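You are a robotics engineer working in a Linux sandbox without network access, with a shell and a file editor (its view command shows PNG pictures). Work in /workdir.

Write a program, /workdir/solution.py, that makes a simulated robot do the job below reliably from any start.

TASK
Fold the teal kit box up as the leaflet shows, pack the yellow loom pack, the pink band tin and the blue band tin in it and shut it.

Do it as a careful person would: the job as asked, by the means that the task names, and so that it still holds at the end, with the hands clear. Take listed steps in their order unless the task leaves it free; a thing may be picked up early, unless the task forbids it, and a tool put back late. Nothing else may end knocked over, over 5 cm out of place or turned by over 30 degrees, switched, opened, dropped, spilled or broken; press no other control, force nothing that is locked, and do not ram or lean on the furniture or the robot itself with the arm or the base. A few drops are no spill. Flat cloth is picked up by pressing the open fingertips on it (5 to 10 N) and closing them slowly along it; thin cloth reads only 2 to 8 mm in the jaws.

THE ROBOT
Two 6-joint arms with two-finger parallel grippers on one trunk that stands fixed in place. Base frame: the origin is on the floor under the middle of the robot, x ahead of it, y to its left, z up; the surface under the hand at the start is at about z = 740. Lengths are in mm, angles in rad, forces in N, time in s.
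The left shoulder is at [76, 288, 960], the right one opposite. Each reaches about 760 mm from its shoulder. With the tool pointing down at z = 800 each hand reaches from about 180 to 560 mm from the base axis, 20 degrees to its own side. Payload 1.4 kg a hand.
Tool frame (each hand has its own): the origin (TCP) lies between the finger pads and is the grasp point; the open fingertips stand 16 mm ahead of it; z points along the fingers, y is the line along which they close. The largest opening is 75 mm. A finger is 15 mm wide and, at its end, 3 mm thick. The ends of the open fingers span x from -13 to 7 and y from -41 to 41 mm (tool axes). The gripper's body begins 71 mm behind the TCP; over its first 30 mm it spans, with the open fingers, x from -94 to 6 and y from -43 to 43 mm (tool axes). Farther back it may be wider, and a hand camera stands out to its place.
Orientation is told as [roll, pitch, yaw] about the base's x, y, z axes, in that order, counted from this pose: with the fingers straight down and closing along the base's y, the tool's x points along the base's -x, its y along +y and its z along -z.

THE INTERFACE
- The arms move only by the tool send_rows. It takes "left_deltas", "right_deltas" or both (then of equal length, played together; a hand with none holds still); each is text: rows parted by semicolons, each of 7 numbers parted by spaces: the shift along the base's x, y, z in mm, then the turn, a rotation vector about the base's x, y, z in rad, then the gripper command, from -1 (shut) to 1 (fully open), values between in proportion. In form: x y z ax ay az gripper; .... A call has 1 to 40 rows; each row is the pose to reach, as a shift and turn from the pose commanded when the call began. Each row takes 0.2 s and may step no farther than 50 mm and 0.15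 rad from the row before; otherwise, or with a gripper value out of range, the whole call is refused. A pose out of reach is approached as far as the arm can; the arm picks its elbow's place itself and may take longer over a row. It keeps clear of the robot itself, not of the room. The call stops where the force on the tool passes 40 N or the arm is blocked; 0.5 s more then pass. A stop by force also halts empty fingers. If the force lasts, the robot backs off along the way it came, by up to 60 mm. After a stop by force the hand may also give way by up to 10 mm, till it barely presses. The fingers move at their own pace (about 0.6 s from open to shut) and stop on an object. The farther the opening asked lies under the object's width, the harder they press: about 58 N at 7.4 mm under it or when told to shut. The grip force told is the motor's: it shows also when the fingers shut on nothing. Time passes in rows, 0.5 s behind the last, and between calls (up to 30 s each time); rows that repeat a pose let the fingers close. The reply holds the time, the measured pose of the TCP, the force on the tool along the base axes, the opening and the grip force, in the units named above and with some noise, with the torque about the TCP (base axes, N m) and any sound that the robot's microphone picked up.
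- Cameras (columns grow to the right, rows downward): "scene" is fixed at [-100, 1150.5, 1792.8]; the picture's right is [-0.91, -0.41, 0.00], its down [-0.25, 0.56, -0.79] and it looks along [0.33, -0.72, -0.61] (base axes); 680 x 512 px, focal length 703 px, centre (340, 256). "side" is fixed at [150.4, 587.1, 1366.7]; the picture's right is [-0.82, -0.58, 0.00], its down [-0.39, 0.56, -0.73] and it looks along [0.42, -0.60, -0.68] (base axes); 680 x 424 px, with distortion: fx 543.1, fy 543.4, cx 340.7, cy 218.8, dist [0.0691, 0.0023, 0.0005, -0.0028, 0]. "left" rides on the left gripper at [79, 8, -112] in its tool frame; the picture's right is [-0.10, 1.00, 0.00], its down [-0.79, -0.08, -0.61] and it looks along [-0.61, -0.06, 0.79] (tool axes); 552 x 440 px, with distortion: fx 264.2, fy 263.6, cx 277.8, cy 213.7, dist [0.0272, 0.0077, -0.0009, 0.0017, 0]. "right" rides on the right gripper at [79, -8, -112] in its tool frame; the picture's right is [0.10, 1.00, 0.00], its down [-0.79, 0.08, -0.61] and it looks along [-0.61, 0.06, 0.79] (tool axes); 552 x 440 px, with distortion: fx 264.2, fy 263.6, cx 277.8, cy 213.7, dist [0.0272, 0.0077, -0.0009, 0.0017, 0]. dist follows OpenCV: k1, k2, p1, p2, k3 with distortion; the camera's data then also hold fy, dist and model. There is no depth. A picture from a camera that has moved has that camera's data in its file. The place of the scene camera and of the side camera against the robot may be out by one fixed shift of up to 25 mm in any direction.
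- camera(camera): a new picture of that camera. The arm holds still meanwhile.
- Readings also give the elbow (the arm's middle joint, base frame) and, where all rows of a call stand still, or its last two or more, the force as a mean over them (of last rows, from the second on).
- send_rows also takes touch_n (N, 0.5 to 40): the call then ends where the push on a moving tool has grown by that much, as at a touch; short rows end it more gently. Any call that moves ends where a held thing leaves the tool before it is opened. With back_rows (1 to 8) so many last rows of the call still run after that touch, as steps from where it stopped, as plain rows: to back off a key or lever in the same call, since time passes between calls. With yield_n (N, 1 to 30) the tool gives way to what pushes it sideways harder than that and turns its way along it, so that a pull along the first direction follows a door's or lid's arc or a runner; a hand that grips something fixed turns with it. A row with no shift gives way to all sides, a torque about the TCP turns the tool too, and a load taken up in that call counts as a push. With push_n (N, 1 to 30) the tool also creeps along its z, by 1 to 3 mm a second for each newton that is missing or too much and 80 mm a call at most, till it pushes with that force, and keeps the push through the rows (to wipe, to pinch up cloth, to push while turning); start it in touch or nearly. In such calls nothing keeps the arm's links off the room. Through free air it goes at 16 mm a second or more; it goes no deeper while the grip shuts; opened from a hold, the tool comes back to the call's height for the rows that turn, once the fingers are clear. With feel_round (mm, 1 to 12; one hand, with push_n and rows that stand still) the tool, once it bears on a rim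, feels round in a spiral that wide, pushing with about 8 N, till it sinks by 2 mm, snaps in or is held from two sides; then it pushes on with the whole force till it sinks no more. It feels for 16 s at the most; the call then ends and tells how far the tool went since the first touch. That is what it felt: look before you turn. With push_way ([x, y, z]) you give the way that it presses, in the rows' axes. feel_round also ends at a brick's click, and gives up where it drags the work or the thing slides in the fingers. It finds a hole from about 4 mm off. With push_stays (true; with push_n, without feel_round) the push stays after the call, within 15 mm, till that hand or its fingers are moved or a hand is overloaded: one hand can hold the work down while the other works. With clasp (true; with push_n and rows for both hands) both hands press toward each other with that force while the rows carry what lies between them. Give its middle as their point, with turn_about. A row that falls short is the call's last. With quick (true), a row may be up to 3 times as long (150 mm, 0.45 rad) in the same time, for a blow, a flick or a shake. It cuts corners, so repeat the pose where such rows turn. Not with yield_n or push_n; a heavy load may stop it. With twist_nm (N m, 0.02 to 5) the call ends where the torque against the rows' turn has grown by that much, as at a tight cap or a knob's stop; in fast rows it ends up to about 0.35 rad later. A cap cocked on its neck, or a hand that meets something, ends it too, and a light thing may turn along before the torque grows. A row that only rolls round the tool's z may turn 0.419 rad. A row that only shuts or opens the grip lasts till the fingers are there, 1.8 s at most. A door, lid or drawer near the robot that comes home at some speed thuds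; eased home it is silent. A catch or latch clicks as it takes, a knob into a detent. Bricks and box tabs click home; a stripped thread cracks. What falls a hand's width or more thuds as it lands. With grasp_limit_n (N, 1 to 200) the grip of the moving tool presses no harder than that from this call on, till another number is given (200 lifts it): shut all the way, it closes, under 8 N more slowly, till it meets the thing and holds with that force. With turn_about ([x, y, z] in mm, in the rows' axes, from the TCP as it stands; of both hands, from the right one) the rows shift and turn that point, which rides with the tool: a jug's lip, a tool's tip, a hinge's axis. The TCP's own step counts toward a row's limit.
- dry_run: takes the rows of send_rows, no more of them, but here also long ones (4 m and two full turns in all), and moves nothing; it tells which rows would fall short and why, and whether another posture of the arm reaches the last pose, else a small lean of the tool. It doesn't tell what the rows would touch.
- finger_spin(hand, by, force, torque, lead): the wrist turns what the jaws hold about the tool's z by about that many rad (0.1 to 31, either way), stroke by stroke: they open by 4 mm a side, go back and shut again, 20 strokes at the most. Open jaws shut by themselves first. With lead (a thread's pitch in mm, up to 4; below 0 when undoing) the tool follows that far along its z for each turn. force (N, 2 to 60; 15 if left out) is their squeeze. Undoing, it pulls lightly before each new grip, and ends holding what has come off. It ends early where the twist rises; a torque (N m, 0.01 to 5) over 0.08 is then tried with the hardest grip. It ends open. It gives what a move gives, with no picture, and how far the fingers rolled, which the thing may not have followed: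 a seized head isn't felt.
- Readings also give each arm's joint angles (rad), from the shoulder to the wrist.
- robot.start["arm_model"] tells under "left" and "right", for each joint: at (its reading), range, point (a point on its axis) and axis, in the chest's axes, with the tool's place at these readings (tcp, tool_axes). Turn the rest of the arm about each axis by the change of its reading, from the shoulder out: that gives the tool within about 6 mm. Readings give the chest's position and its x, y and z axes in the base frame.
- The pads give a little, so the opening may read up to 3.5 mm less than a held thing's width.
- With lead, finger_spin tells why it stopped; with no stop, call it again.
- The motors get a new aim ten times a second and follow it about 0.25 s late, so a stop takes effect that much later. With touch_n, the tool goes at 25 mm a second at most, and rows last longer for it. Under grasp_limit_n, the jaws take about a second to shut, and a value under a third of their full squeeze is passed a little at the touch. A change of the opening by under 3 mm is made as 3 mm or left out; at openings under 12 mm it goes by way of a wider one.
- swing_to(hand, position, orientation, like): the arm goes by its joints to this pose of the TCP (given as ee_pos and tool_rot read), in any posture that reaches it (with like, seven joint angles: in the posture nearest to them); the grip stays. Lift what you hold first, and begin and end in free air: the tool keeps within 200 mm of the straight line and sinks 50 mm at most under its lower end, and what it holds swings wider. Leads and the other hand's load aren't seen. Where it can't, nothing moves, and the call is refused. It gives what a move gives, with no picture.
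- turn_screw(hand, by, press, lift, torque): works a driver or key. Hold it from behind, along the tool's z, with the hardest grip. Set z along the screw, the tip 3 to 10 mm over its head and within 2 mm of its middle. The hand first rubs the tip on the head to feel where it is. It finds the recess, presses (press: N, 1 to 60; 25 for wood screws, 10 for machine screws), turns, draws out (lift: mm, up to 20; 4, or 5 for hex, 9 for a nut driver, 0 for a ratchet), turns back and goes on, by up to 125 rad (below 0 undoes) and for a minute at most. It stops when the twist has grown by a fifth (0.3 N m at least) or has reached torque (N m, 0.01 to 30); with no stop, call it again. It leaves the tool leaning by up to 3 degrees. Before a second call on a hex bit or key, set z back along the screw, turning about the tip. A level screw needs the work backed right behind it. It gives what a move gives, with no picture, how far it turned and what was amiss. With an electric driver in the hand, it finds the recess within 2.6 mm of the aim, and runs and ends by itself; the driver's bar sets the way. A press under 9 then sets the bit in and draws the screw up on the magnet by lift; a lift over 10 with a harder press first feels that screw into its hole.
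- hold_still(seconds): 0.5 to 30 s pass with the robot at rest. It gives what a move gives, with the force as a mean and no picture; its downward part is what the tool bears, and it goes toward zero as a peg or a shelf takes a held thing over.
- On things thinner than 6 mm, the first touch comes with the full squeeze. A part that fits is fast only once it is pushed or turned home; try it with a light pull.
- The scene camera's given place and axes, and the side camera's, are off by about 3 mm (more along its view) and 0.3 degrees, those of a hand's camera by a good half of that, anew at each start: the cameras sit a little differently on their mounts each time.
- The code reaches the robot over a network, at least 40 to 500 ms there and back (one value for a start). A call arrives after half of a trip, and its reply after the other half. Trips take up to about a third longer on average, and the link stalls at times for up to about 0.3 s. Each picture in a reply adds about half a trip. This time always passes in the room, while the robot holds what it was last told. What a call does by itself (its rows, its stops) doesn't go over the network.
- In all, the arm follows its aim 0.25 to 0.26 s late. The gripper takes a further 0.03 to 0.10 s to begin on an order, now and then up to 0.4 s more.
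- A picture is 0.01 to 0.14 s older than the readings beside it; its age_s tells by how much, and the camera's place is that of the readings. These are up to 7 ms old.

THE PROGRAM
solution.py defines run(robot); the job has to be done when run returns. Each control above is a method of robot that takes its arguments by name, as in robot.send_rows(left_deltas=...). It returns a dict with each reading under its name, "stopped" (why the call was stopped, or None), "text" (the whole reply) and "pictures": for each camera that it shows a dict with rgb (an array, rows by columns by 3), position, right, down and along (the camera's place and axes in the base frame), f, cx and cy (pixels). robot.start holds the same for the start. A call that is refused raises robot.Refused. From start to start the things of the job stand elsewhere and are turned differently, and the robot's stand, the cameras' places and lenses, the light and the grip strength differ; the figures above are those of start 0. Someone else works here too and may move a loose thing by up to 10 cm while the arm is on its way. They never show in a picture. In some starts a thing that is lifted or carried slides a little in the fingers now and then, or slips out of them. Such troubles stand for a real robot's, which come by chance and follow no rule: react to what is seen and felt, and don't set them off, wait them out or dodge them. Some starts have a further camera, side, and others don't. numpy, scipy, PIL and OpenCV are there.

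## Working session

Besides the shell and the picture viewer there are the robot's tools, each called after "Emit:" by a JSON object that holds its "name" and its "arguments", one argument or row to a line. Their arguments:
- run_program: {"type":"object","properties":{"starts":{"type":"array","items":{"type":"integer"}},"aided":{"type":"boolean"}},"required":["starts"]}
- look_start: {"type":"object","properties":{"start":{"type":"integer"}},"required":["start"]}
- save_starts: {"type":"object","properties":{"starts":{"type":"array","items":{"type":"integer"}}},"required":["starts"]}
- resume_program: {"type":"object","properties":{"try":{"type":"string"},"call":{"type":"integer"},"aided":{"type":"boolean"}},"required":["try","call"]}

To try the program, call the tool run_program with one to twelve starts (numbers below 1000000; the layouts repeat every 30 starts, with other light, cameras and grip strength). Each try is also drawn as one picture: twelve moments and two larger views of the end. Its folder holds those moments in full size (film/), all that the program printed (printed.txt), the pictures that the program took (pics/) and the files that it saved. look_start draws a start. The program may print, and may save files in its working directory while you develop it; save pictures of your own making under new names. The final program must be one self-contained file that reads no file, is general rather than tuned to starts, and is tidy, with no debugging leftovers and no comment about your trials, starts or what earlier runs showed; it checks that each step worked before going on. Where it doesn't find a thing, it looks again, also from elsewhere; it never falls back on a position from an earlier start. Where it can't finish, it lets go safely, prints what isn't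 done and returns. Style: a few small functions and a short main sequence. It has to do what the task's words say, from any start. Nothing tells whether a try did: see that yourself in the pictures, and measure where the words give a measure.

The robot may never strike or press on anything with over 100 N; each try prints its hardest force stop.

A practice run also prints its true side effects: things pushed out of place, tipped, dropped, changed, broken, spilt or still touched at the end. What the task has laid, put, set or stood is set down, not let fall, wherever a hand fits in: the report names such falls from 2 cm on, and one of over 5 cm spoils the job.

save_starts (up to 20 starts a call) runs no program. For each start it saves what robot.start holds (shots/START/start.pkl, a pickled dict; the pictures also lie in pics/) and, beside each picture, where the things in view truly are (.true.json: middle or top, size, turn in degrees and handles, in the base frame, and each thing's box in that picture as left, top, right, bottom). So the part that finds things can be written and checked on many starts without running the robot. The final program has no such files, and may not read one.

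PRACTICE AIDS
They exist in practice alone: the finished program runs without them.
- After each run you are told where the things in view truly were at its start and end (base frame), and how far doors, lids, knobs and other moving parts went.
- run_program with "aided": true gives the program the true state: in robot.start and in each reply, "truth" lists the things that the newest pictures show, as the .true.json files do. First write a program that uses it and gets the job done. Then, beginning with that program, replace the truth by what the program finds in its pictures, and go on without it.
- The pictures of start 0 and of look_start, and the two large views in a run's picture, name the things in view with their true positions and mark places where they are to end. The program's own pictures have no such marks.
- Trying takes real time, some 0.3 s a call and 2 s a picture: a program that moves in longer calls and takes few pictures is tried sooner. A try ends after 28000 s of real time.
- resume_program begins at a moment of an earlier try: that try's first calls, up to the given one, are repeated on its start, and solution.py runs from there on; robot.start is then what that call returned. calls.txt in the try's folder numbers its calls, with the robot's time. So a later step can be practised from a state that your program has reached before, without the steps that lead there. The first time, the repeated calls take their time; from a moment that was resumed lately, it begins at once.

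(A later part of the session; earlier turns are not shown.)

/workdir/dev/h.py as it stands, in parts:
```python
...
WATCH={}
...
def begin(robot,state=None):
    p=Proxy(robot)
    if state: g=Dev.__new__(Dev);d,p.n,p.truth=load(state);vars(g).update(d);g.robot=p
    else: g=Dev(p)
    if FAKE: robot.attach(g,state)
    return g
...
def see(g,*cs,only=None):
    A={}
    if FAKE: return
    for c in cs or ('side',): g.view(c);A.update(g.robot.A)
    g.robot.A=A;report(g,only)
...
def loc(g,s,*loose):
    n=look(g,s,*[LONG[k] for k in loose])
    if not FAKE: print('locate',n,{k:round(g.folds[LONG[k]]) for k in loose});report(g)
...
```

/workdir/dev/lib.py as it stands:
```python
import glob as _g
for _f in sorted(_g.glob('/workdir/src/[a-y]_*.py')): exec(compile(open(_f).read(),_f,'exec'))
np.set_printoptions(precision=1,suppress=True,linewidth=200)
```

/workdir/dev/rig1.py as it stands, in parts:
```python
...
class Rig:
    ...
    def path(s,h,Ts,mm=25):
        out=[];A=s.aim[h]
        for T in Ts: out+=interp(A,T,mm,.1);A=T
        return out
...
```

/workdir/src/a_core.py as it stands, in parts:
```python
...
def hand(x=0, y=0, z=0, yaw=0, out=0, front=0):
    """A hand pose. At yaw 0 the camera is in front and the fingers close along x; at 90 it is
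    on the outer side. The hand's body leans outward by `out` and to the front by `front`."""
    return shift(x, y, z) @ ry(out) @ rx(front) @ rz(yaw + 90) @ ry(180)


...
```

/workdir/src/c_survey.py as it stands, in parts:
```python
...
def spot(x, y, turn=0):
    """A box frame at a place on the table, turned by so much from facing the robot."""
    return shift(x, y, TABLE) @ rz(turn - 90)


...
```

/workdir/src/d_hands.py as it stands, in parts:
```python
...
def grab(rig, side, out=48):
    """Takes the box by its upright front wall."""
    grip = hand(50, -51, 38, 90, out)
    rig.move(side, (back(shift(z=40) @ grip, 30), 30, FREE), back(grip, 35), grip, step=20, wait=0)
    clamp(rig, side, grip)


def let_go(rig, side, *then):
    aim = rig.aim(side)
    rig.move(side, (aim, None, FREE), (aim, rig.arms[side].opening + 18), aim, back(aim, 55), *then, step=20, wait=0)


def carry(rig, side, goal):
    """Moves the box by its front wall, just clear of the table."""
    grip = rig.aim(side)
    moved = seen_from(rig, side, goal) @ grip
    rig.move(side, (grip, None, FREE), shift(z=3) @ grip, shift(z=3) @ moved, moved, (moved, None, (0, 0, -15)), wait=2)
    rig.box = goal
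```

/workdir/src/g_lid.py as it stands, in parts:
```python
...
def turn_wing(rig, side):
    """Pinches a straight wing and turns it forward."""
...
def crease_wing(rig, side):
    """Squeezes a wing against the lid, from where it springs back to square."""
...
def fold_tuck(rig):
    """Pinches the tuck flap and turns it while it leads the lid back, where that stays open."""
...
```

```bash
cd /workdir; cat src/f_sides.py src/g_lid.py src/h_goods.py; cat solution.py; cat dev/h.py
```

```text
# ---------------------------------------------------------------- the ears and the side walls

def fold_back_ear(rig, side):
    """Sweeps the ear round against its wall, with the fingertip low so that the wall stays up."""
    sweep = [hand(x, y, z, 0, out, front) for x, y, z, out, front in (
        (175, 100, 60, 35, 20), (114, 100, 14, 42, 18), (117, 58, 12, 42, 18), (114, 36, 11, 42, 20), (103, 20, 10, 40, 30),
        (86, 12, 9, 34, 40), (66, 15, 9, 26, 45), (52, 26, 9, 22, 45), (47, 38, 9, 22, 45))]
    rig.move(side, (hand(185, 0, 70, 45, 35, 15), 0, FREE), *sweep[:2], step=25, wait=0)
    rig.move(side, *sweep[2:-1], (sweep[-1], None, (0, 1, 0)), step=10, wait=2)
    rig.move(side, (hand(47, 12, 14, 0, 22, 45), None, FREE), hand(65, 0, 65, 0, 25, 40), step=15, wait=0)
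    rig.folds["back ear", side] = 88


def fold_front_ear(rig, side):
    """Sweeps the ear round against the wall that the other hand holds."""
    sweep = [hand(x, y, z, 70, 36, front) for x, y, z, front in (
        (160, -60, 80, 8), (135, -97, 55, 0), (112, -95, 22, 0), (114, -55, 22, 4), (112, -36, 22, 8), (101, -22, 22, 12),
        (84, -15, 22, 12), (64, -17, 22, 12), (49, -25, 22, 10), (42, -35, 22, 8))]
    rig.move(side, (sweep[0], 0, FREE), *sweep[1:3], step=25, wait=0)
    rig.move(side, *sweep[3:-1], (sweep[-1], None, (0, -1.5, 0)), step=10, wait=2)
    rig.move(side, (hand(44, -20, 30, 70, 36, 12), None, FREE), hand(70, -15, 75, 70, 36, 12), step=15, wait=0)
    rig.folds["front ear", side] = 88


def roll_side(rig, side):
    """Raises a side flap, rolls it over the ears and pinches the double wall together."""
    def inner(x, z, out, width=0, inward=0, up=0):
        return hand(x, -4, z, 0, out, 31) @ shift(0, -width / 2), width, (-inward, 0, up)

    def outer(x, z, out, width, up=0):
        return hand(x, -4, z, 0, out, 31) @ shift(0, width / 2), width, (0, 0, up)

    def under(wall, top):
        """A point of the inner wall's underside at these angles of the creases."""
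        return (85.7 + 50 * cos(wall) + 4.7 * cos(wall + top / 2) + 30 * cos(wall + top),
                0.75 + 50 * sin(wall) + 4.7 * sin(wall + top / 2) + 30 * sin(wall + top))

    grip, rig.heard = rig.aim(-side), ""
    rig.move(side, inner(205, 70, 35), inner(205, 8, 45), step=25, wait=0)
    rig.move(-side, (grip, None, FREE), shift(85, 0, 6) @ ry(5) @ shift(-85) @ grip, step=8)
    rig.move(side, inner(178, 7, 45), step=10, wait=0)
    rig.move(-side, grip, (grip, None, (0, 0, -15)), step=8)
    rig.move(side, inner(165, 25, 45), inner(*under(30, 18), 45, 0, 0.5, 0.5), inner(*under(50, 28), 42, 0, 1),
             inner(*under(70, 35), 35, 0, 1.3))
    rig.move(side, inner(*under(88, 45), 30, 20, 1.5, -0.5), inner(*under(91, 70), 30, 42, 1, -1.5),
             inner(53, 50, 30, 42, 0.5, -2), inner(55, 35, 20, 36, 0, -2), inner(64, 24, 8, 24, 0, -1.5), step=10)
    rig.move(side, outer(87, 22, -3, 17), outer(87, 22, 4, 12, 0.5), outer(86.5, 22, 12, 0, 0.5), outer(84, 22, 0, 0, -2),
             step=6, wait=2)
    if not 4 < rig.arms[side].opening < 7.5:
        raise Trouble("a side wall did not roll over")
    rig.box = rig.box @ shift(side * (rig.tip(side)[0, 3] - 83.3))
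    # Leaning the shut fingers inward shears the inner wall down, so that its tabs enter their slots.
    rig.move(side, outer(84, 22, -16, 0, -5), step=6, wait=2)
    rig.move(side, outer(84, 22, -16, 0), outer(76, 22, -16, 26), outer(71, 26, 0, 26), outer(71, 70, 5, 26), step=15, wait=0)
    rig.folds.update({("outer", side): 90, ("top", side): 90, ("inner", side): 90})


def lock_side(rig, side):
    """Presses on the top of a double wall till its tabs click into the floor; the other hand lets go."""
    def tip(z, force=0):
        return shift(83, 0, z) @ rz(30 if side == RIGHT else 0) @ hand(yaw=90, front=26), 0, (0, 0, -force)

    rig.move(side, tip(80), tip(60), step=20, wait=0)
    rig.move(side, tip(53), tip(53, 14), step=4)
    let_go(rig, -side, hand(175, -20, 90, 45, 35, 15))
    if "click" not in rig.heard:
        # The ear of a back wall that leans holds the top up.
        behind = [hand(175, 100, 60, 0, 35, 20), hand(140, 100, 50, 0, 42, 14), hand(62, 90, 44, 0, 50, 3)]
        rig.move(-side, (behind[0], 0), *behind[1:], step=25, wait=0)
        rig.move(-side, hand(62, 64, 44, 0, 50, 3), (hand(62, 58, 44, 0, 50, 3), None, (0, -3.5, 0)), step=6)
        rig.move(side, tip(53, 5), tip(53, 14), tip(53, 5), tip(53, 24))
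        rig.move(-side, (behind[2], None, FREE), *behind[1::-1], step=25, wait=0)
    lift_off(rig, side)
    if "click" not in rig.heard:
        raise Trouble("the tabs of a side wall did not click")


# ---------------------------------------------------------------- the lid

def lid_frame(lid):
    """z runs up the lid from its crease, y out of its outer face; at 0 it is upright, at 90 shut."""
    return shift(0, 51, 50.75) @ rx(lid)


def tuck_frame(lid, tuck):
    return lid_frame(lid) @ shift(0, 0, 99.6) @ rx(tuck)


def turn_wing(rig, side):
    """Pinches a straight wing and turns it forward."""
    def held(angle):
        return shift(77.2, 51) @ rz(-angle) @ hand(26, 0, 112, 90, np.interp(angle, (0, 135), (30, 20)))

    rig.move(side, (back(held(0), 70), 45, FREE), held(0), (held(0), 0), step=20, wait=2)
    if not 0.5 < rig.arms[side].opening < 3:
        raise Trouble("a wing is not between the fingers")
    rig.move(side, *map(held, (20, 45, 70, 90, 115, 135, 115, 90, 72)), (held(72), 30), back(held(72), 60))
    rig.folds["wing", side] = 70


def crease_wing(rig, side):
    """Squeezes a wing against the lid, from where it springs back to square."""
    def jaws(x, width, ahead=25):
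        return hand(77.2 + x, 51 - ahead + width / 2, 105, 90, 45), width

    rig.move(side, (*jaws(75, 45), FREE), step=25, wait=0)
    rig.move(side, jaws(25, 45), jaws(-22, 45))
    rig.move(side, jaws(-22, 5, 4.5), step=6, wait=2)
    rig.move(side, jaws(-22, 45), jaws(25, 45), jaws(75, 45), wait=0)
    rig.folds["wing", side] = 92


def fold_tuck(rig):
    """Pinches the tuck flap and turns it while it leads the lid back, where that stays open."""
    def held(lid, tuck):
        return tuck_frame(lid, tuck) @ hand(42, 0, 24, 90, 20)

    rig.move(RIGHT, (shift(110) @ held(0, 28), 70, FREE), held(0, 28), (held(0, 28), 0), step=20, wait=2)
    if not 0.5 < rig.arms[RIGHT].opening < 3:
        raise Trouble("the tuck flap is not between the fingers")
    rig.move(RIGHT, *[held(-90 * share, 28 + 112 * share) for share in np.linspace(0, 1, 8)[1:]])
    rig.move(RIGHT, held(-75, 117), held(-60, 95), held(-45, 72), (held(-45, 72), 30), back(held(-45, 72), 50))
    rig.folds.update({"lid": -44, "tuck": 70})


def shut_lid(rig):
    """Draws the lid forward by its tuck flap, leads that behind the front wall and presses the lid home."""
    turned = hand(yaw=90, out=22)

    def draw(lid, tuck, width=32, lean=20, along=27):
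        return shift(*apply(tuck_frame(lid, tuck), (32, 1, along))) @ rx(lean) @ shift(0, width / 2 + 1.5) @ turned, width

    def cradle(lid, tuck, depth=25):
        half = (180 - tuck) / 2
        between = lid_frame(lid) @ shift(32, 0, 99.6) @ rx(-half) @ shift(0, 0, -depth * cos(half))
        return between @ rx(max(0, 18 - lid + half)) @ turned, 50 * sin(half) + 3 * cos(half)

    def press(lid, width=54, lean=12, force=0):
        return shift(*apply(lid_frame(lid), (32, 1, 73))) @ rx(lean) @ shift(0, -width / 2) @ turned, width, (0, 0, -force)

    start = draw(-58, 70)[0]
    rig.move(RIGHT, (shift(70) @ back(start, 65), 32, FREE), back(start, 65), start, step=25, wait=0)
    rig.move(RIGHT, draw(-44, 72), draw(-30, 78), draw(-15, 83), draw(0, 88), draw(10, 95))
    rig.move(RIGHT, draw(18, 105), draw(23, 120), draw(25, 135, 26, 18, 30), cradle(32, 130, 27), step=8, wait=2)
    let_go(rig, LEFT, hand(200, -30, 130, 60, 20, 10))
    rig.move(RIGHT, cradle(40, 130), cradle(48, 130), cradle(58, 130), step=10)
    rig.move(RIGHT, cradle(66, 125), cradle(71, 120), step=8)
    rig.move(RIGHT, press(73, 48, 15), press(76), press(84), press(90, force=3), press(90, force=10), step=6)
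    rig.move(RIGHT, press(90), press(80), press(60), shift(z=40) @ press(60)[0], wait=0)
    rig.folds.update({"lid": 90, "tuck": 90})


# ---------------------------------------------------------------- the goods

# For each thing: its hue, the least saturation, its length and width, and the height of its colour.
GOODS = {"yellow loom pack": (52, 0.5, 70, 34, 10), "pink band tin": (338, 0.22, 42, 42, 16),
         "blue band tin": (220, 0.3, 42, 42, 16)}
BOARD = 8.0
CORNER = np.array([170.0, -560.0])


def top_view(view, height):
    """Hue, saturation and brightness over the right of the table, a pixel a mm; the table is white."""
    grey = view.rgb[::4, ::4].reshape(-1, 3) + 1
    grey = grey[(grey.min(1) > 0.7 * grey.max(1)) & (grey.mean(1) > np.median(grey))]
    x, y = np.mgrid[:600, :700] + CORNER[:, None, None]
    pixels = view.project(np.dstack([x, y, np.full_like(x, height)])).astype(np.float32)
    flat = cv2.remap(view.rgb / np.median(grey, 0), pixels, None, cv2.INTER_LINEAR)
    return cv2.cvtColor(cv2.GaussianBlur(flat, (0, 0), 1), cv2.COLOR_RGB2HSV)


def find_thing(view, name, support=TABLE + BOARD):
    """The pose of a thing's underside, x along its length, if the picture shows it whole."""
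    hue, saturation, length, width, height = GOODS[name]
    hsv = top_view(view, support + height)
    off = np.abs((hsv[..., 0] - hue + 180) % 360 - 180)
    mask = (off < (11 if length > width else 20)) & (hsv[..., 1] > saturation) & (hsv[..., 2] > 0.2)
    _, share, _, peak = cv2.minMaxLoc(cv2.GaussianBlur(np.float32(mask), (0, 0), 14))
    points = np.argwhere(cv2.morphologyEx(np.uint8(mask), cv2.MORPH_OPEN, np.ones((2, 2))))
    points = points[norm(points - peak[::-1], axis=1) < length / 2 + 16]
    if share < 0.15 or len(points) < 100:
        return None
    middle, sides, turn = cv2.minAreaRect(np.float32(points))
    if not (length - 7 < max(sides) < length + 22 and width - 7 < min(sides) < width + 22):
        return None
    return shift(*(CORNER + middle - 0.5), support) @ rz(turn + 90 * (sides[0] < sides[1]))
import sys;sys.path.insert(0,'/workdir/dev')
from h import *
WATCH.update(roll_side='scene',fold_back_ear='scene')
def run(robot):
    g=begin(robot,(95,268,2));s=LEFT
    g.folds.update({("outer", 1): 90, ("top", 1): 90, ("inner", 1): 90,("wing", LEFT): 35, ("front ear", LEFT): 38, ("back ear", LEFT): -15})
    loc(g,RIGHT);grab(g,RIGHT);say(g,RIGHT)
    fold_back_ear(g,s);fold_front_ear(g,s);see(g,s,'scene')
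    roll_side(g,s);lock_side(g,s);see(g,s,'scene')
"""development harness: logging, saved states, kinematic fake"""
import pickle,glob,os,sys,atexit,traceback
import lib
from lib import *
import boxm,body,util,kin
SH={'front':'fw','back':'bw','lid':'l','tuck':'tf'}
for s,c in((-1,'l'),(1,'r')): SH.update({(n,s):c+k for n,k in(('front ear','fe'),('back ear','be'),('wing','lw'),('outer','ow'),('top','wt'),('inner','iw'))})
LONG={v:k for k,v in SH.items()}
class Proxy:
    def __init__(s,robot): s.r=robot;s.start=robot.start;s.Refused=robot.Refused;s.n=0;s.truth={};s.A={};s.note(robot.start)
    def note(s,r):
        s.A={}
        for t in r.get('truth') or []:
            s.truth[t['name']]=t
            if 'now' in t: s.A[''.join(w[0] for w in t['name'][13:].split())]=t['now']
    def __getattr__(s,k):
        def f(**a):
            r=getattr(s.r,k)(**a)
            if k=='dry_run':
                s.n+=1
                if 'fall short' in r['text']: print('   ! dry',r['text'][:250])
                return r
            s.n+=1;s.last=r
            if k=='camera': s.note(r)
            else:
                odd=[l for l in r['text'].split('\n') if l.strip() and not l.startswith(('left_','right_','chest','clock','left joints','right joints','stops so far'))]
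                if odd: print('   !',s.n,' / '.join(odd)[:220])
            return r
        return f
def save(g):
    if not FAKE: pickle.dump(({k:v for k,v in vars(g).items() if k!='robot'},g.robot.n,g.robot.truth),open(f'st{g.robot.n}.pkl','wb'))
FAKE=bool(os.environ.get('FAKE'))
WATCH={}
class Dev(Rig):
    def together(g,*a,**k):
        save(g);Rig.together(g,*a,**k);save(g)
        f=sys._getframe(1)
        while 'a_core' in f.f_code.co_filename: f=f.f_back
        if not FAKE and f.f_code.co_name in WATCH:
            for s in a[0]: say(g,s,f'{f.f_code.co_name}:{f.f_lineno}')
            if WATCH[f.f_code.co_name]: see(g,*[list(a[0])[0] if c=='own' else c for c in WATCH[f.f_code.co_name].split()])
    def view(g,c):
        save(g);v=Rig.view(g,c);save(g)
        if not FAKE and c in NAME: pickle.dump((v.pose,g.box,g.folds,g.robot.last.get('truth'),g.robot.last['pictures']),open(f'v{g.robot.n}.pkl','wb'))
        return v
def load(state):
    return pickle.load(open(glob.glob(f'/workdir/runs/{state[0]:03d}*'+(f'start{state[2]}' if len(state)>2 else ''))[0]+f'/st{state[1]}.pkl','rb'))
def begin(robot,state=None):
    p=Proxy(robot)
    if state: g=Dev.__new__(Dev);d,p.n,p.truth=load(state);vars(g).update(d);g.robot=p
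    else: g=Dev(p)
    if FAKE: robot.attach(g,state)
    return g
def felt(g,s):
    a=g.arms[s];e=(a.solve(a.command,a.q)[0]-a.q-a.trim)*a.STIFFNESS-a.drift*a.FRICTION;SG=np.array([.4,.6,.7,.06,.06,.05])
    return g.box[:3,:3].T@np.linalg.lstsq(a.levers(a.q)/SG[:,None],e/SG,rcond=None)[0]*(s,1,1)
def say(g,s,msg=''):
    if not FAKE: print(f'[{g.robot.n}]',msg,NAME[s][0],'aim',g.aim(s)[:3,3],'at',g.tip(s)[:3,3],'F',felt(g,s),'w',g.arms[s].opening)
def true_box(g):
    B=util.boxT(g.robot.truth['teal kit box']);B[2,3]-=1;return B
def anchor(g): g.world=g.box@inv(true_box(g))
def report(g,only=None):
    if FAKE: return
    T=inv(g.box)@getattr(g,'world',np.eye(4))@true_box(g)
    print(f'[{g.robot.n}] box',T[:3,3].round(),round(heading(T)),'tilt',g.robot.truth['teal kit box']['tilt'],' '.join(f'{k}={v:.0f}' for k,v in sorted(g.robot.A.items()) if abs(v)>2.5 and (only is None or k in only.split())))
def see(g,*cs,only=None):
    A={}
    if FAKE: return
    for c in cs or ('side',): g.view(c);A.update(g.robot.A)
    g.robot.A=A;report(g,only)
class Fake:
    class Refused(Exception): pass
    def __init__(s,n):
        s.start=util.start(n);s.n=n;s.t=0;s.start['truth']=list(util.truth(n).values());s.g=None
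        s.mount={k:inv(kin.read(s.start,k))@View(s.start['pictures'][k]).pose for k in NAME.values()}
        s.K={k:kin.Kin(s.start['arm_model'][k]) for k in NAME.values()};s.worst={}
    def attach(s,g,state):
        s.g=g;s.T={a.name:a.command for a in g.arms.values()};s.q={a.name:a.q for a in g.arms.values()};s.w={a.name:a.width for a in g.arms.values()}
        lib.Arm.lag=lambda *a:0;lib.Arm.learn=lambda a,*b:a.sightings.append(0)
        for a in g.arms.values(): s.T[a.name]=a.command=a.planned=a.chain(a.goal)[0];s.q[a.name]=a.goal
    def out(s):
        o=dict(stopped=None,text='clock '+os.environ.get('CLICK','click'))
        for h in NAME.values():
            j=np.zeros(7);j[kin.JI]=s.q[h]
            o.update({h+'_ee_pos':s.T[h][:3,3],h+'_tool_rot':Rotation.from_matrix(s.T[h][:3,:3]@kin.R0).as_euler('xyz'),h+'_joint angles':j,h+'_grip_width':max(s.w[h],5.7 if any(f.name=='roll_side' for f in traceback.extract_stack()) else 1.2)})
        return o
    def send_rows(s,**k):
        g=s.g;R={h:np.array([r.split() for r in k[h+'_deltas'].split(';')],float) for h in NAME.values() if h+'_deltas' in k};C=dict(s.T);m=[999]*4;hit={}
        for i in range(len(next(iter(R.values())))):
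            s.t+=.2
            for h in R:
                r=R[h][i];T=pose(r[3:6])@C[h];T[:3,3]=C[h][:3,3]+r[:3];a=g.arms[LEFT if h=='left' else RIGHT]
                assert steps(T,s.T[h],50,.15)==1 and abs(r[6])<=1
                s.T[h]=T;s.q[h]=a.solve(T,s.q[h])[0];s.w[h]=(r[6]+1)*37.5;m[3]=min(m[3],np.degrees(s.K[h].margin(s.q[h]).min()))
                if os.environ.get('HIT'):
                    for kk,d in boxm.near(inv(g.box)@a.tcp(s.q[h]),s.w[h],-a.side,{SH[n]:v for n,v in g.folds.items()},('floor',)).items():
                        if kk[1][0]!='f' or os.environ['HIT']=='2': hit[(h[0],)+kk]=min(hit.get((h[0],)+kk,99),d)
            S=[body.spheres(s.K[a.name],s.q[a.name]+a.error[:6],s.w[a.name],-a.side) for a in g.arms.values()]
            m[:3]=np.minimum(m[:3],[body.gap(*S),min(map(body.beam,S)),min((a[22:,2]-a[22:,3]).min() for a in S)-740])
        s.t+=.7;f=sys._getframe()
        while f and not(f.f_code.co_filename.endswith('.py') and ('/src/' in f.f_code.co_filename and 'a_core' not in f.f_code.co_filename or 'solution' in f.f_code.co_filename)): f=f.f_back
        where=f'{f.f_code.co_name}:{f.f_lineno}'
        bad=' '.join(f'{n}{v:.0f}' for n,v,l in zip(('arms','beam','table','joint'),m,(25,33,8,4)) if v<l)+''.join(f" {'/'.join(k)}:{d:.0f}" for k,d in hit.items())
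        if bad: s.worst[where+'lr'[list(R)[0]=='right']]=bad
        return s.out()
    def camera(s,camera):
        g=s.g;p=dict(s.start['pictures'][camera]);v=View(p)
        if camera in s.T:
            a=g.arms[LEFT if camera=='left' else RIGHT];T=s.T[camera]@s.mount[camera];p.update(position=T[:3,3],right=T[:3,0],down=T[:3,1],along=T[:3,2]);v.pose=a.camera(s.q[camera],s.mount[camera])
        im=np.full(p['rgb'].shape,200,np.uint8);at=v.project(placed(g.box@panel_frames(g.folds),OWNER,SAMPLES[:,0]))
        for i in range(len(PANELS)): cv2.fillPoly(im,[np.int32(at[OWNER==i]*8)],(30,110,115),shift=3)
        p['rgb']=cv2.GaussianBlur(im,(0,0),.7);return dict(pictures={camera:p},text='')
    def hold_still(s,seconds): return s.out()
    def dry_run(s,**k): return dict(text='')
def loc(g,s,*loose):
    n=look(g,s,*[LONG[k] for k in loose])
    if not FAKE: print('locate',n,{k:round(g.folds[LONG[k]]) for k in loose});report(g)
def ymin(g):
    return np.clip(max(t['centre'][1] for k,t in g.robot.truth.items() if k.endswith(('tin','pack')) and not k.startswith('goal'))+272,80,240)
```

```bash
cd /workdir; cat dev/steps.py | sed -n 120,215p; cat dev/fk.py dev/lib.py dev/tr.py dev/show.py dev/util.py dev/ed.py; cat dev/maps.py; ls; ls runs | tail -5
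```

```text
def corner(g,s,th,w,lam=25,x=15,d=24):
    R=rx(lam)@Q(0,0,0,s*90,s*15,0)
    c=(Lid(th)@[s*x,1,99.6,1])[:3];t=c-d*rx(max(th,lam))[:3,2]
    return (sh(*t)@sh(*(rx(lam)[:3,1]*-w/2))@R,w)
def shut(g,s):
    h=HN[s];will(g,'l tf');c=lambda *a,**k:corner(g,s,*a,**k)
    keys(g,h,[(sh(s*110,0,0)@c(-54,75)[0]@sh(0,0,-85),75,O),c(-54,75)[0]@sh(0,0,-85),c(-54,75)],25,0);g.see(h)
    keys(g,h,[c(t,75) for t in range(-40,21,10)],12);g.say(h);g.see('scene')
    keys(g,h,[c(t,75) for t in range(30,51,10)],12);g.say(h);g.see('scene')
    keys(g,h,[c(55,50),c(57,27)],8);g.say(h);g.see('scene')
    keys(g,h,[c(65,27),c(73,29)],8);g.say(h);g.see('scene')
    keys(g,h,[c(75,50),c(80,60,d=30),c(85,60,d=30)],8);g.say(h);g.see('scene')
    keys(g,h,[(c(90,60,d=30)[0],None,[0,0,-3])],8);g.say(h);g.see('scene')
    keys(g,h,[(c(90,60,d=30)[0],None,[0,0,-12])],8);g.say(h);g.see('scene')
    keys(g,h,[(g.aim[h],None,O),sh(0,0,30)@g.aim[h],sh(s*120,0,90)@g.aim[h]],15);g.see('scene')
def corner(g,s,th,w,lam=25,x=32,d=26,gap=0):
    R=rx(lam)@Q(0,0,0,s*90,s*22,0)
    c=(Lid(th)@[s*x,1,99.6,1])[:3];t=c-d*rx(max(th,lam))[:3,2]
    return (sh(*t)@sh(*(rx(lam)[:3,1]*(gap-w/2)))@R,w)
def shut(g,s):
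    h=HN[s];will(g,'l tf');c=lambda *a,**k:corner(g,s,*a,**k);A=c(-44,75,d=15,gap=14)[0]
    keys(g,h,[(sh(s*70,0,0)@A@sh(0,0,-85),75,O),A@sh(0,0,-85),A],25,0);g.see(h)
    keys(g,h,[c(t,75,d=12) for t in range(-40,1,10)],12);g.say(h);g.see('scene')
    letgo(g,HN[-s],Q(-s*200,-30,130,-s*60,-s*20,-10));g.see('scene')
    keys(g,h,[c(t,75,d=12+t*.55) for t in range(5,26,5)],12);g.say(h);g.see('scene')
    keys(g,h,[c(t,75) for t in range(30,51,10)],12);g.say(h);g.see('scene')
    keys(g,h,[c(55,50),c(57,27)],8);g.say(h);g.see('scene')
    keys(g,h,[c(65,27),c(73,29)],8);g.say(h);g.see('scene')
    keys(g,h,[c(75,50),c(80,60,d=30),c(85,60,d=30)],8);g.say(h);g.see('scene')
def shut(g,s,x=32):
    h=HN[s];will(g,'l tf');R=Q(0,0,0,s*90,s*22,0)
    def t(th,ph,w=32,lam=20,r=27): return (sh(*(Tuck(th,ph)@[s*x,1,r,1])[:3])@rx(lam)@sh(0,w/2+1.5)@R,w)
    def v(th,ph,r=25):
        a=(180-ph)/2;w=2*r*np.sin(np.radians(a))+3*np.cos(np.radians(a));return (Lid(th)@sh(s*x,0,99.6)@rx(-a)@sh(0,0,-r*np.cos(np.radians(a)))@R,w)
    A=t(-58,70)[0]
    keys(g,h,[(sh(s*70,0,0)@A@sh(0,0,-65),32,O),A@sh(0,0,-65),A],25,0);g.see(h)
    keys(g,h,[t(-44,72),t(-30,78),t(-15,83),t(0,88),t(10,95)],12);g.say(h);g.see('scene')
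    keys(g,h,[t(18,105),t(23,120),t(25,135,26,18,30)],8);g.say(h);g.see('scene')
    keys(g,h,[v(25,170)],8,2);g.say(h);g.see('scene')
    letgo(g,HN[-s],Q(-s*200,-30,130,-s*60,-s*20,-10));g.see('scene')
    keys(g,h,[v(35,170),v(48,150),v(58,125)],10);g.say(h);g.see('scene')
    keys(g,h,[v(66,115),v(74,105)],8);g.say(h);g.see('scene')
def grab(g,s,x=50,ln=38,f=15,z=33):
    h=HN[s];G=Q(s*x,-51,z,s*90,s*ln,0);will(g,'fw')
    keys(g,h,[(sh(0,0,40)@G@sh(0,0,-30),30,O),G@sh(0,0,-35),G,(G,0),G,(G,None,[0,0,-f])],20,1);g.say(h,'grab')
def shut2(g,s,x=32):
    h=HN[s];will(g,'l tf');A=g.aim[h]
    keys(g,h,[(A,g.r[h+'_grip_width']+14),A@sh(0,0,-35)],8);g.say(h);g.see('scene')
    p=lambda z:Q(s*10,-35,z,s*90,s*10,0)
    keys(g,h,[(p(110),0),p(75)],12);g.say(h);g.see('scene')
    keys(g,h,[(p(56),None,[0,0,-3])],6);g.say(h);g.see('scene')
    keys(g,h,[(p(53),None,[0,0,-12])],6);g.say(h);g.see('scene')
    keys(g,h,[(p(53),None,O),p(100),sh(s*120,0,0)@p(140)],15);g.see('scene')
    g.robot.hold_still(seconds=5);g.n+=1;g.see('scene')
def shut2(g,s,x=32):
    h=HN[s];will(g,'l tf');R=Q(0,0,0,s*90,s*22,0)
    def t(th,w,lam,r=75): return (sh(*(Lid(th)@[s*x,1,r,1])[:3])@rx(lam)@sh(0,-w/2)@R,w)
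    keys(g,h,[t(74,48,15),t(76,54,12)],6);g.say(h);g.see('scene')
    keys(g,h,[t(84,54,12)],6);g.say(h);g.see('scene')
    keys(g,h,[(t(90,54,12)[0],None,[0,0,-3])],6);g.say(h);g.see('scene')
    keys(g,h,[(t(90,54,12)[0],None,[0,0,-10])],6);g.say(h);g.see('scene')
    keys(g,h,[(t(90,54,12)[0],None,O),sh(0,0,20)@g.aim[h],sh(s*100,0,90)@g.aim[h]],12);g.see('scene')
    g.robot.hold_still(seconds=5);g.n+=1;g.see('scene')
def shut1(g,s,x=32):
    h=HN[s];will(g,'l tf');R=Q(0,0,0,s*90,s*22,0)
    def v(th,ph,r=25):
        a=(180-ph)/2;w=2*r*np.sin(np.radians(a))+3*np.cos(np.radians(a));return (Lid(th)@sh(s*x,0,99.6)@rx(-a)@sh(0,0,-r*np.cos(np.radians(a)))@R,w)
    keys(g,h,[v(28,108)],8,2);g.say(h);g.see('scene')
    letgo(g,HN[-s],Q(-s*200,-30,130,-s*60,-s*20,-10));g.see('scene')
    keys(g,h,[v(38,110),v(48,112),v(58,112)],10);g.say(h);g.see('scene')
    keys(g,h,[v(66,112),v(74,105)],8);g.say(h);g.see('scene')
def shut1(g,s,x=32):
    h=HN[s];will(g,'l tf');R=Q(0,0,0,s*90,s*22,0)
    def v(th,ph,r=27,r2=None):
        a=(180-ph)/2;w=2*r*np.sin(np.radians(a))+3*np.cos(np.radians(a));return (Lid(th)@sh(s*x,0,99.6)@rx(-a)@sh(0,0,-(r2 or r)*np.cos(np.radians(a)))@R,w)
    keys(g,h,[v(22,88,r2=32),v(26,100,r2=32),v(28,128,r2=30)],8,2);g.say(h);g.see('scene')
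    letgo(g,HN[-s],Q(-s*200,-30,130,-s*60,-s*20,-10));g.see('scene')
    keys(g,h,[v(38,128),v(48,128),v(58,128)],10);g.say(h);g.see('scene')
    keys(g,h,[v(66,125),v(71,120)],8);g.say(h);g.see('scene')
def shut2(g,s,x=32):
    h=HN[s];will(g,'l tf');R=Q(0,0,0,s*90,s*22,0)
    def t(th,w,lam,r=73): return (sh(*(Lid(th)@[s*x,1,r,1])[:3])@rx(lam)@sh(0,-w/2)@R,w)
    keys(g,h,[t(73,48,15),t(76,54,12)],6);g.say(h);g.see('scene')
    keys(g,h,[t(84,54,12)],6);g.say(h);g.see('scene')
    keys(g,h,[(t(90,54,12)[0],None,[0,0,-3])],6);g.say(h);g.see('scene')
    keys(g,h,[(t(90,54,12)[0],None,[0,0,-10])],6);g.say(h);g.see('scene')
    keys(g,h,[(t(90,54,12)[0],None,O),t(80,54,12),t(60,54,12),sh(0,0,40)@t(60,54,12)[0],sh(s*100,0,60)@t(60,54,12)[0]],12);g.see('scene')
    g.robot.hold_still(seconds=5);g.n+=1;g.see('scene')
def shut1(g,s,x=32):
    h=HN[s];will(g,'l tf');R=Q(0,0,0,s*90,s*22,0)
    def v(th,ph,r=25,r2=None,lam=18):
        a=(180-ph)/2;w=2*r*np.sin(np.radians(a))+3*np.cos(np.radians(a));T=Lid(th)@sh(s*x,0,99.6)@rx(-a)@sh(0,0,-(r2 or r)*np.cos(np.radians(a)));return (T@rx(max(0,lam-th+a))@R,w)
    keys(g,h,[v(32,130,r2=27)],8,2);g.say(h);g.see('scene')
    letgo(g,HN[-s],Q(-s*200,-30,130,-s*60,-s*20,-10));g.see('scene')
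    keys(g,h,[v(40,130),v(48,130),v(58,130)],10);g.say(h);g.see('scene')
    keys(g,h,[v(66,125),v(71,120)],8);g.say(h);g.see('scene')
"""python3 dev/fk.py 0,1,2 : kinematic check of solution.py"""
import os,sys,runpy,traceback;os.environ['FAKE']='1';sys.path.insert(0,'/workdir/dev')
from h import *
os.makedirs('/tmp/fk',exist_ok=True);os.chdir('/tmp/fk')
for n in (range(30) if sys.argv[1]=='all' else eval('['+sys.argv[1]+']')):
    r=Fake(n)
    try: runpy.run_path(sys.argv[2] if len(sys.argv)>2 else '/workdir/solution.py')['run'](r);e='ok'
    except Trouble as x: e='FAIL '+str(x)+' '+' '.join(f'{t.name}:{t.lineno}' for t in traceback.extract_tb(x.__traceback__) if ('/src/' in t.filename and 'a_core' not in t.filename) or 'solution' in t.filename)
    print(n,e,round(r.t),'s',*[f'| {k} {v}' for k,v in r.worst.items()],flush=True)
import glob as _g
for _f in sorted(_g.glob('/workdir/src/[a-y]_*.py')): exec(compile(open(_f).read(),_f,'exec'))
np.set_printoptions(precision=1,suppress=True,linewidth=200)
"""python3 dev/tr.py run start from to : aims and tips in the box frame"""
import os,sys;os.environ['FAKE']='1';sys.path.insert(0,'/workdir/dev')
from h import *
run,st,a,b=map(int,sys.argv[1:5]);last={}
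for n in range(a,b+1):
    try: d,_,tr=load((run,n,st))
    except FileNotFoundError: continue
    g=Dev.__new__(Dev);vars(g).update(d)
    for s in NAME:
        k=g.arms[s].command.tobytes()
        if last.get(s)!=k: print(n,NAME[s][0],'aim',g.aim(s)[:3,3],'at',g.tip(s)[:3,3],'F',felt(g,s),'w',g.arms[s].opening)
        last[s]=k
import sys;sys.path.insert(0,'/workdir/dev')
from util import *
import os
run=sorted(glob.glob('/workdir/runs/*'))[-1] if len(sys.argv)<2 or sys.argv[1]=='-' else glob.glob(f'/workdir/runs/{sys.argv[1]}*')[0]
pat=sys.argv[2] if len(sys.argv)>2 else ''
sl=sys.argv[3] if len(sys.argv)>3 else ':'
fs=[f for f in sorted(glob.glob(run+'/pics/*.png')) if any(p in os.path.basename(f) for p in pat.split(',')) and not os.path.basename(f).startswith('000')]
fs=eval(f'fs[{sl}]');fs=fs if isinstance(fs,list) else [fs]
ims=[]
for f in fs:
    p=loadpic(f);im=p['rgb']
    if p['f']<300: im=im[::-1,::-1][100:].copy()
    else:
        c=proj(p,camT(p),np.array(eval(os.environ.get('C','[345,20,770]')),float));d=np.linalg.norm(p['position']-[345,20,770]);r=int(p['f']/d*float(os.environ.get('R',210)))
        im=cv2.resize(cv2.getRectSubPix(im,(2*r,int(2*r*340/552)),tuple(map(float,c))),(552,340),interpolation=cv2.INTER_CUBIC)
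    cv2.putText(im,os.path.basename(f)[:-4],(3,14),0,.5,(255,255,0),1);ims.append(im)
n=int(sys.argv[4]) if len(sys.argv)>4 else 3
montage(ims,n,'/workdir/pics/a.png',float(sys.argv[5]) if len(sys.argv)>5 else .85);print(run,len(fs))
import json,glob,pickle,numpy as np,cv2
from scipy.spatial.transform import Rotation as Rot
def loadpic(path):
    p=json.load(open(path[:-4]+'.json')); p={k:(np.array(v) if isinstance(v,list) else v) for k,v in p.items()}
    p['rgb']=cv2.imread(path)[:,:,::-1].copy(); return p
def truth(s):
    T={}
    for f in sorted(glob.glob(f'/workdir/shots/{s}/pics/*.true.json')):
        for t in json.load(open(f))['things']: T[t['name']]=t
    return T
def start(s): return pickle.load(open(f'/workdir/shots/{s}/start.pkl','rb'))
def Kd(p): return np.array([[p['f'],0,p['cx']],[0,p.get('fy',p['f']),p['cy']],[0,0,1.]]),np.array(p.get('dist',[0,0,0,0,0]),float)
def camT(p):
    T=np.eye(4);M=np.array([p['right'],p['down'],p['along']]).T
    U,_,V=np.linalg.svd(M);T[:3,:3]=U@V;T[:3,3]=p['position'];return T
def proj(p,Tcam,P):
    q=(np.asarray(P,float)-Tcam[:3,3])@Tcam[:3,:3]
    x=q[...,0]/q[...,2];y=q[...,1]/q[...,2];K,d=Kd(p);r=x*x+y*y;k=1+d[0]*r+d[1]*r*r+d[4]*r**3
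    return np.stack([K[0,0]*(x*k+2*d[2]*x*y+d[3]*(r+2*x*x))+K[0,2],K[1,1]*(y*k+d[2]*(r+2*y*y)+2*d[3]*x*y)+K[1,2]],-1)
def boxT(t):
    T=np.eye(4);T[:3,:3]=Rot.from_euler('z',t['yaw'],degrees=True).as_matrix();T[:3,3]=t['centre'];return T
def rect(p,Tcam,x0,x1,y0,y1,s,z=0.75):
    X,Y=np.meshgrid(np.arange(x0,x1,1/s),np.arange(y1,y0,-1/s))
    uv=proj(p,Tcam,np.stack([X,Y,X*0+z],-1)).astype(np.float32)
    return cv2.remap(p['rgb'],uv[...,0],uv[...,1],cv2.INTER_CUBIC)
def montage(ims,n,path,f=1):
    h=max(i.shape[0] for i in ims);w=max(i.shape[1] for i in ims)
    ims=[np.pad(i,((0,h-i.shape[0]),(0,w-i.shape[1]),(0,0))) for i in ims]
    while len(ims)%n: ims.append(ims[0]*0)
    M=np.vstack([np.hstack(ims[i:i+n]) for i in range(0,len(ims),n)])
    if f!=1: M=cv2.resize(M,None,fx=f,fy=f,interpolation=cv2.INTER_AREA if f<1 else cv2.INTER_CUBIC)
    cv2.imwrite(path,M[:,:,::-1])
def sub(p,a,b,n=None):
    p=p if '/' in p else '/workdir/src/'+p+'.py';s=open(p).read();assert a in s,(p,a);open(p,'w').write(s.replace(a,b))
"""reach maps: maps(fn) records the keys of fn(rig) and tries them at many box poses"""
import os,sys;os.environ['FAKE']='1';sys.path.insert(0,'/workdir/dev')
from h import *
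S=util.start(19);K={s:kin.Kin(S['arm_model'][NAME[s]]) for s in NAME}
class Rec(Rig):
    def __init__(g):
        g.arms={s:Arm(s,S) for s in NAME};g.box=spot(375,100);g.folds={};g.heard='click';g.keys={s:[] for s in NAME};g.last={s:hand(250,0,150,30,5,15) for s in NAME}
        for a in g.arms.values(): a.opening=1.2
    def aim(g,s): return g.last[s]
    tip=aim
    def together(g,keys,*a,**k):
        f=sys._getframe()
        while 'a_core' in f.f_code.co_filename or f.f_code.co_name=='together': f=f.f_back
        for s,ks in keys.items():
            for key in ks:
                T=key[0] if isinstance(key,tuple) else key
                if not np.allclose(T,g.last[s],atol=.02) and (not g.keys[s] or steps(T,g.keys[s][-1][0],12,.1)>1): g.keys[s].append((T,f.f_lineno))
                g.last[s]=T
    def settle(g,*a,**k): pass
ARM={s:Arm(s,S) for s in NAME}
def fast(s,T):
    """analytic posture"""
    a=ARM[s];q=a.q;A=a.tip()
    for k in (1,2,3): q,m=a.solve(blend(A,T,k/3)@inv(TIP),q)
    return q,m
def margin(s,B,keys):
    a=ARM[s];best=(99,'',0);bm=999;q=None
    for T,ln in keys:
        G=B@mirrored(s,T)
        q,m=fast(s,G) if q is None else a.solve(G@inv(TIP),q)
        if m>1: q,m=fast(s,G)
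        if m>1: return -99,'x',ln,0
        g=np.degrees(np.minimum(q-a.range[:,0],a.range[:,1]-q));bm=min(bm,body.beam(body.spheres(K[s],q,40,-s)))
        if g.min()<best[0]: best=(g.min(),str(g.argmin()+1),ln)
    return *best,bm
def cell(r): return '%4.0f(%s:%-3d)%s'%(*r[:3],'b%-3.0f'%r[3] if r[3]<18 and r[1]!='x' else '    ')
def keymap(name,s,keys,xs=(375,),ys=(0,80,160,240),yaws=(-15,0,15,30)):
    keys=[k if isinstance(k,tuple) else (k,i) for i,k in enumerate(keys)]
    print(name,NAME[s],'yaws',yaws)
    for x in xs:
        for y in ys: print(f'  {x} {y:4d}',*[cell(margin(s,spot(x,y,a),keys)) for a in yaws])
def maps(fn,sides=(LEFT,RIGHT),name='',**k):
    g=Rec()
    try: fn(g)
    except Trouble: pass
    for s in sides:
        if g.keys[s]: keymap(name or fn.__name__,s,g.keys[s],**k)
dev
pics
runs
shots
solution.py
src
start0
092_start2
093_start2
094_start2
095_start2
096_start2
```

View /workdir/start0/pics/000_scene.png

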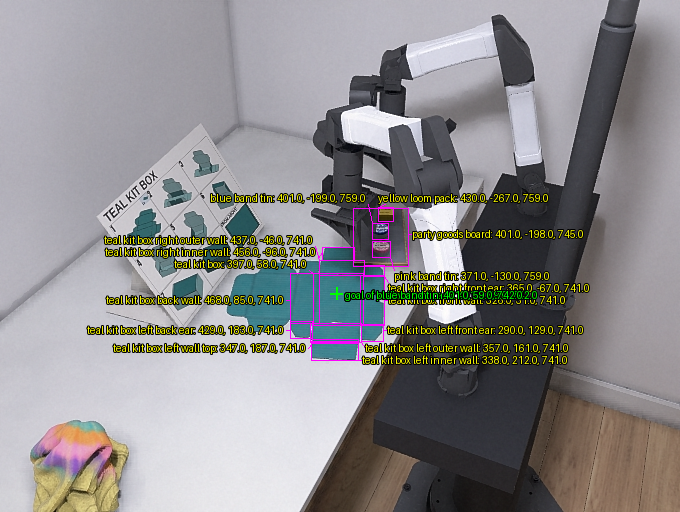

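```bash
cd /workdir; cat > solution.py <<'E'
import sys;sys.path.insert(0,'/workdir/dev')
from h import *
WATCH.update(crease_wing='',turn_wing='',fold_tuck='',carry='')
def run(robot):
    g=begin(robot,(96,331,2))
    g.folds.update({("wing", LEFT): 80})
    loc(g,RIGHT);grab(g,RIGHT);carry(g,RIGHT,spot(390,140,12));see(g,'scene')
    crease_wing(g,LEFT);see(g,LEFT,'scene')
    let_go(g,RIGHT,hand(175, -20, 90, 45, 35, 15));grab(g,LEFT);carry(g,LEFT,spot(380,70,0));see(g,'scene')
    turn_wing(g,RIGHT);see(g,'scene');crease_wing(g,RIGHT);see(g,'scene')
    fold_tuck(g);see(g,RIGHT,'scene')
E
HIT=1 python3 dev/fk.py 2
```

```text
2 ok 81 s | carry:83r arms8 | fold_tuck:46r  r/tf/palm:-16 r/rlw/palm:-9 r/l/palm:-16 r/tf/motor:-3 r/l/motor:3 r/rlw/motor:2 r/rlw/rod:-2 | fold_tuck:47r  r/l/palm:-16 r/tf/palm:-16 r/tf/motor:-6 r/rlw/palm:-9
```

```bash
cd /workdir; sed -i 's/    loc(g,RIGHT);grab/    g.move(LEFT,hand(175, -20, 90, 45, 35, 15),step=30,wait=0);loc(g,RIGHT);grab/' solution.py; python3 dev/fk.py 2
```

```text
2 ok 84 s
```

Emit:
{"name": "resume_program", "arguments": {
  "try": "096_start2",
  "call": 331,
  "aided": true
}}

```text
start 2: the program ran to its end; ended at 542 s after 59 calls; force stops 0; side effects: kit box front is still touched; picture: runs/097_start2/film.png
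truly, at the start (base frame, mm): teal kit box middle [277.0, 108.0, 741.0], turned -106.0 degrees; yellow loom pack middle [504.0, -254.0, 758.0], turned -99.0 degrees; teal kit box inside top [281.0, 107.0, 742.0], turned -106.0 degrees; pink band tin middle [356.0, -231.0, 757.0], turned -99.0 degrees; blue band tin middle [430.0, -243.0, 757.0], turned -99.0 degrees; teal kit box back wall middle [350.0, 87.0, 741.0], turned to -0.0 degrees (shut 90.0, open 0.0); party goods board middle [430.0, -243.0, 744.0], turned -99.0 degrees; teal kit box right back ear middle [319.0, -13.0, 741.0], turned to 0.0 degrees (shut 90.0, open 0.0); teal kit box lid middle [422.0, 66.0, 741.0], turned to -0.0 degrees (shut 90.0, open 0.0); teal kit box right outer wall middle [246.0, 2.0, 741.0], turned to -0.0 degrees (shut 90.0, open 0.0); teal kit box left back ear middle [378.0, 189.0, 741.0], turned to 0.0 degrees (shut 90.0, open 0.0); teal kit box right lid wing middle [397.0, -26.0, 741.0], turned to 0.0 degrees (shut 90.0, open 0.0); teal kit box front wall middle [204.0, 130.0, 741.0], turned to 0.0 degrees (shut 90.0, open 0.0); teal kit box left outer wall middle [308.0, 215.0, 741.0], turned to -0.0 degrees (shut 90.0, open 0.0); teal kit box right wall top middle [239.0, -24.0, 741.0], turned to -0.0 degrees (shut 90.0, open 0.0); teal kit box left lid wing middle [450.0, 158.0, 741.0], turned to 0.0 degrees (shut 90.0, open 0.0)
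truly, at the end (base frame, mm): teal kit box middle [391.0, 85.0, 741.0], turned -91.0 degrees; yellow loom pack middle [504.0, -254.0, 758.0], turned -99.0 degrees; teal kit box inside top [395.0, 85.0, 742.0], turned -91.0 degrees; pink band tin middle [356.0, -231.0, 757.0], turned -99.0 degrees; blue band tin middle [430.0, -243.0, 757.0], turned -99.0 degrees; teal kit box left front ear middle [363.0, 169.0, 765.0], turned to 89.4 degrees (shut 90.0, open 0.0); teal kit box left wall top middle [393.0, 168.0, 791.0], turned to 94.8 degrees (shut 90.0, open 0.0); teal kit box left inner wall middle [393.0, 166.0, 766.0], turned to 84.3 degrees (shut 90.0, open 0.0); teal kit box left outer wall middle [393.0, 171.0, 766.0], turned to 89.5 degrees (shut 90.0, open 0.0); teal kit box front wall middle [340.0, 86.0, 766.0], turned to 89.3 degrees (shut 90.0, open 0.0); teal kit box left back ear middle [422.0, 168.0, 765.0], turned to 89.4 degrees (shut 90.0, open 0.0); teal kit box tuck flap middle [502.0, 83.0, 882.0], turned to 71.9 degrees (shut 90.0, open 0.0); teal kit box right lid wing middle [464.0, 7.0, 841.0], turned to 94.6 degrees (shut 90.0, open 0.0); teal kit box back wall middle [442.0, 84.0, 766.0], turned to 89.6 degrees (shut 90.0, open 0.0); teal kit box lid middle [477.0, 83.0, 827.0], turned to -43.8 degrees (shut 90.0, open 0.0); teal kit box left lid wing middle [467.0, 160.0, 841.0], turned to 93.9 degrees (shut 90.0, open 0.0)
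truly, parts that move: teal kit box back wall turns from 90 (shut) to 0 (open) degrees: -0 at the start, -0 to 90.8 on the way, 89.6 at the end; teal kit box right back ear turns from 90 (shut) to 0 (open) degrees: 0 at the start, 0 to 89.4 on the way, 89.4 at the end; teal kit box lid turns from 90 (shut) to 0 (open) degrees: -0 at the start, -82.3 to 3.7 on the way, -43.8 at the end; teal kit box right outer wall turns from 90 (shut) to 0 (open) degrees: -0 at the start, -0 to 89.5 on the way, 89.5 at the end; teal kit box left back ear turns from 90 (shut) to 0 (open) degrees: 0 at the start, -14.1 to 172 on the way, 89.4 at the end; teal kit box right lid wing turns from 90 (shut) to 0 (open) degrees: 0 at the start, -0.9 to 172 on the way, 94.6 at the end; teal kit box front wall turns from 90 (shut) to 0 (open) degrees: 0 at the start, 0 to 90.8 on the way, 89.3 at the end; teal kit box left outer wall turns from 90 (shut) to 0 (open) degrees: -0 at the start, -0 to 90.5 on the way, 89.5 at the end
locate 212 {}
[336] box [ 0. -0.  0.] 0 tilt 0 lbe=89 lfe=89 liw=84 llw=84 low=90 lwt=95 rbe=89 riw=90 row=89 rwt=89
[344] carry:83 r aim [ -9.6 -37.2  38. ] at [ -6.2 -42.   33.1] F [  0.1   0.2 -14.2] w 1.3
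[345] box [ 1. -2.  0.] -1 tilt 0 fw=90 lbe=89 lfe=89 liw=84 llw=84 low=90 lwt=95 rbe=89 riw=90 row=89 rwt=89
[347] crease_wing:31 l aim [152.2  48.5 105. ] at [152.   48.1 105.1] F [ 0.   0.2 -0.1] w 45.0
[349] crease_wing:32 l aim [ 55.2  48.5 105. ] at [ 57.4  45.4 102.4] F [-0.2  0.1  0.2] w 45.0
[351] crease_wing:33 l aim [ 55.2  49.  105. ] at [ 56.7  47.1 104.1] F [-0.4  0.2  0.1] w 5.0
[353] crease_wing:34 l aim [152.2  48.5 105. ] at [152.3  48.5 105.8] F [-0.2  0.1 -0.3] w 45.1
[355] box [ 1. -2.  0.] -1 tilt 0 bw=90 fw=90 lbe=89 llw=94 low=90 lwt=95 rfe=89 riw=90 row=89 rwt=89
[365] carry:83 l aim [ -6.9 -63.8  38. ] at [ -3.5 -65.8  35.7] F [ -0.6   0.1 -14.7] w 1.3
[366] box [-1.  0.  0.] 0 tilt 0 fw=90 lbe=89 lfe=89 liw=84 low=90 lwt=95 rfe=89 riw=90 row=90 rwt=89
[368] turn_wing:19 r aim [103.2  51.  112. ] at [103.2  52.3 111.7] F [ 0.  -0.2  0.2] w 1.1
[372] turn_wing:22 r aim [ 93.    2.5 166.5] at [ 94.5   1.9 165.9] F [-0.   0.3  0.1] w 30.1
[373] box [1. 3. 0.] -1 tilt 0 bw=91 fw=89 lbe=89 lfe=89 liw=84 llw=94 low=90 lwt=95 rlw=63 rwt=89
[375] crease_wing:31 r aim [152.2  48.5 105. ] at [151.4  48.4 106.6] F [-0.1  0.1 -0.3] w 46.2
[377] crease_wing:32 r aim [ 55.2  48.5 105. ] at [ 55.4  45.5 103.5] F [-0.3  0.6  0.5] w 44.2
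[379] crease_wing:33 r aim [ 55.2  49.  105. ] at [ 54.2  51.3 105.3] F [ 0.2 -0.3  0.6] w 5.8
[381] crease_wing:34 r aim [152.2  48.5 105. ] at [152.5  46.7 104.2] F [-0.   0.4 -0.3] w 44.9
[382] box [1. 3. 0.] -1 tilt 0 bw=91 fw=90 lbe=89 lfe=89 liw=84 llw=94 low=90 lwt=95 rlw=95 row=90 rwt=89
[384] fold_tuck:43 r aim [ 42.   39.7 171.5] at [ 41.7  37.9 173.4] F [-0.5  1.1 -0.9] w 1.1
[386] fold_tuck:46 r aim [ 42.  132.2  66.2] at [ 42.1 138.1  75.1] F [-0.  -1.  -0.5] w 1.1
[388] fold_tuck:47 r aim [ 59.1  89.2 184.4] at [ 60.5  87.7 182.4] F [ 0.4 -0.1  0.3] w 30.0
[390] box [0. 3. 0.] -1 tilt 0 bw=90 fw=89 l=-44 lbe=89 lfe=89 liw=84 llw=94 low=90 lwt=95 rlw=95 tf=72
```

```bash
cd /workdir; C=[400,70,800] R=220 python3 dev/show.py - scene,right,left : 3 .75; ls runs/097_start2/pics | head -40
```

```text
/workdir/runs/097_start2 10
380_scene.json
380_scene.png
385_right.json
385_right.png
394_scene.json
394_scene.png
403_left.json
403_left.png
404_scene.json
404_scene.png
415_scene.json
415_scene.png
422_scene.json
422_scene.png
431_scene.json
431_scene.png
438_right.json
438_right.png
439_scene.json
439_scene.png
```

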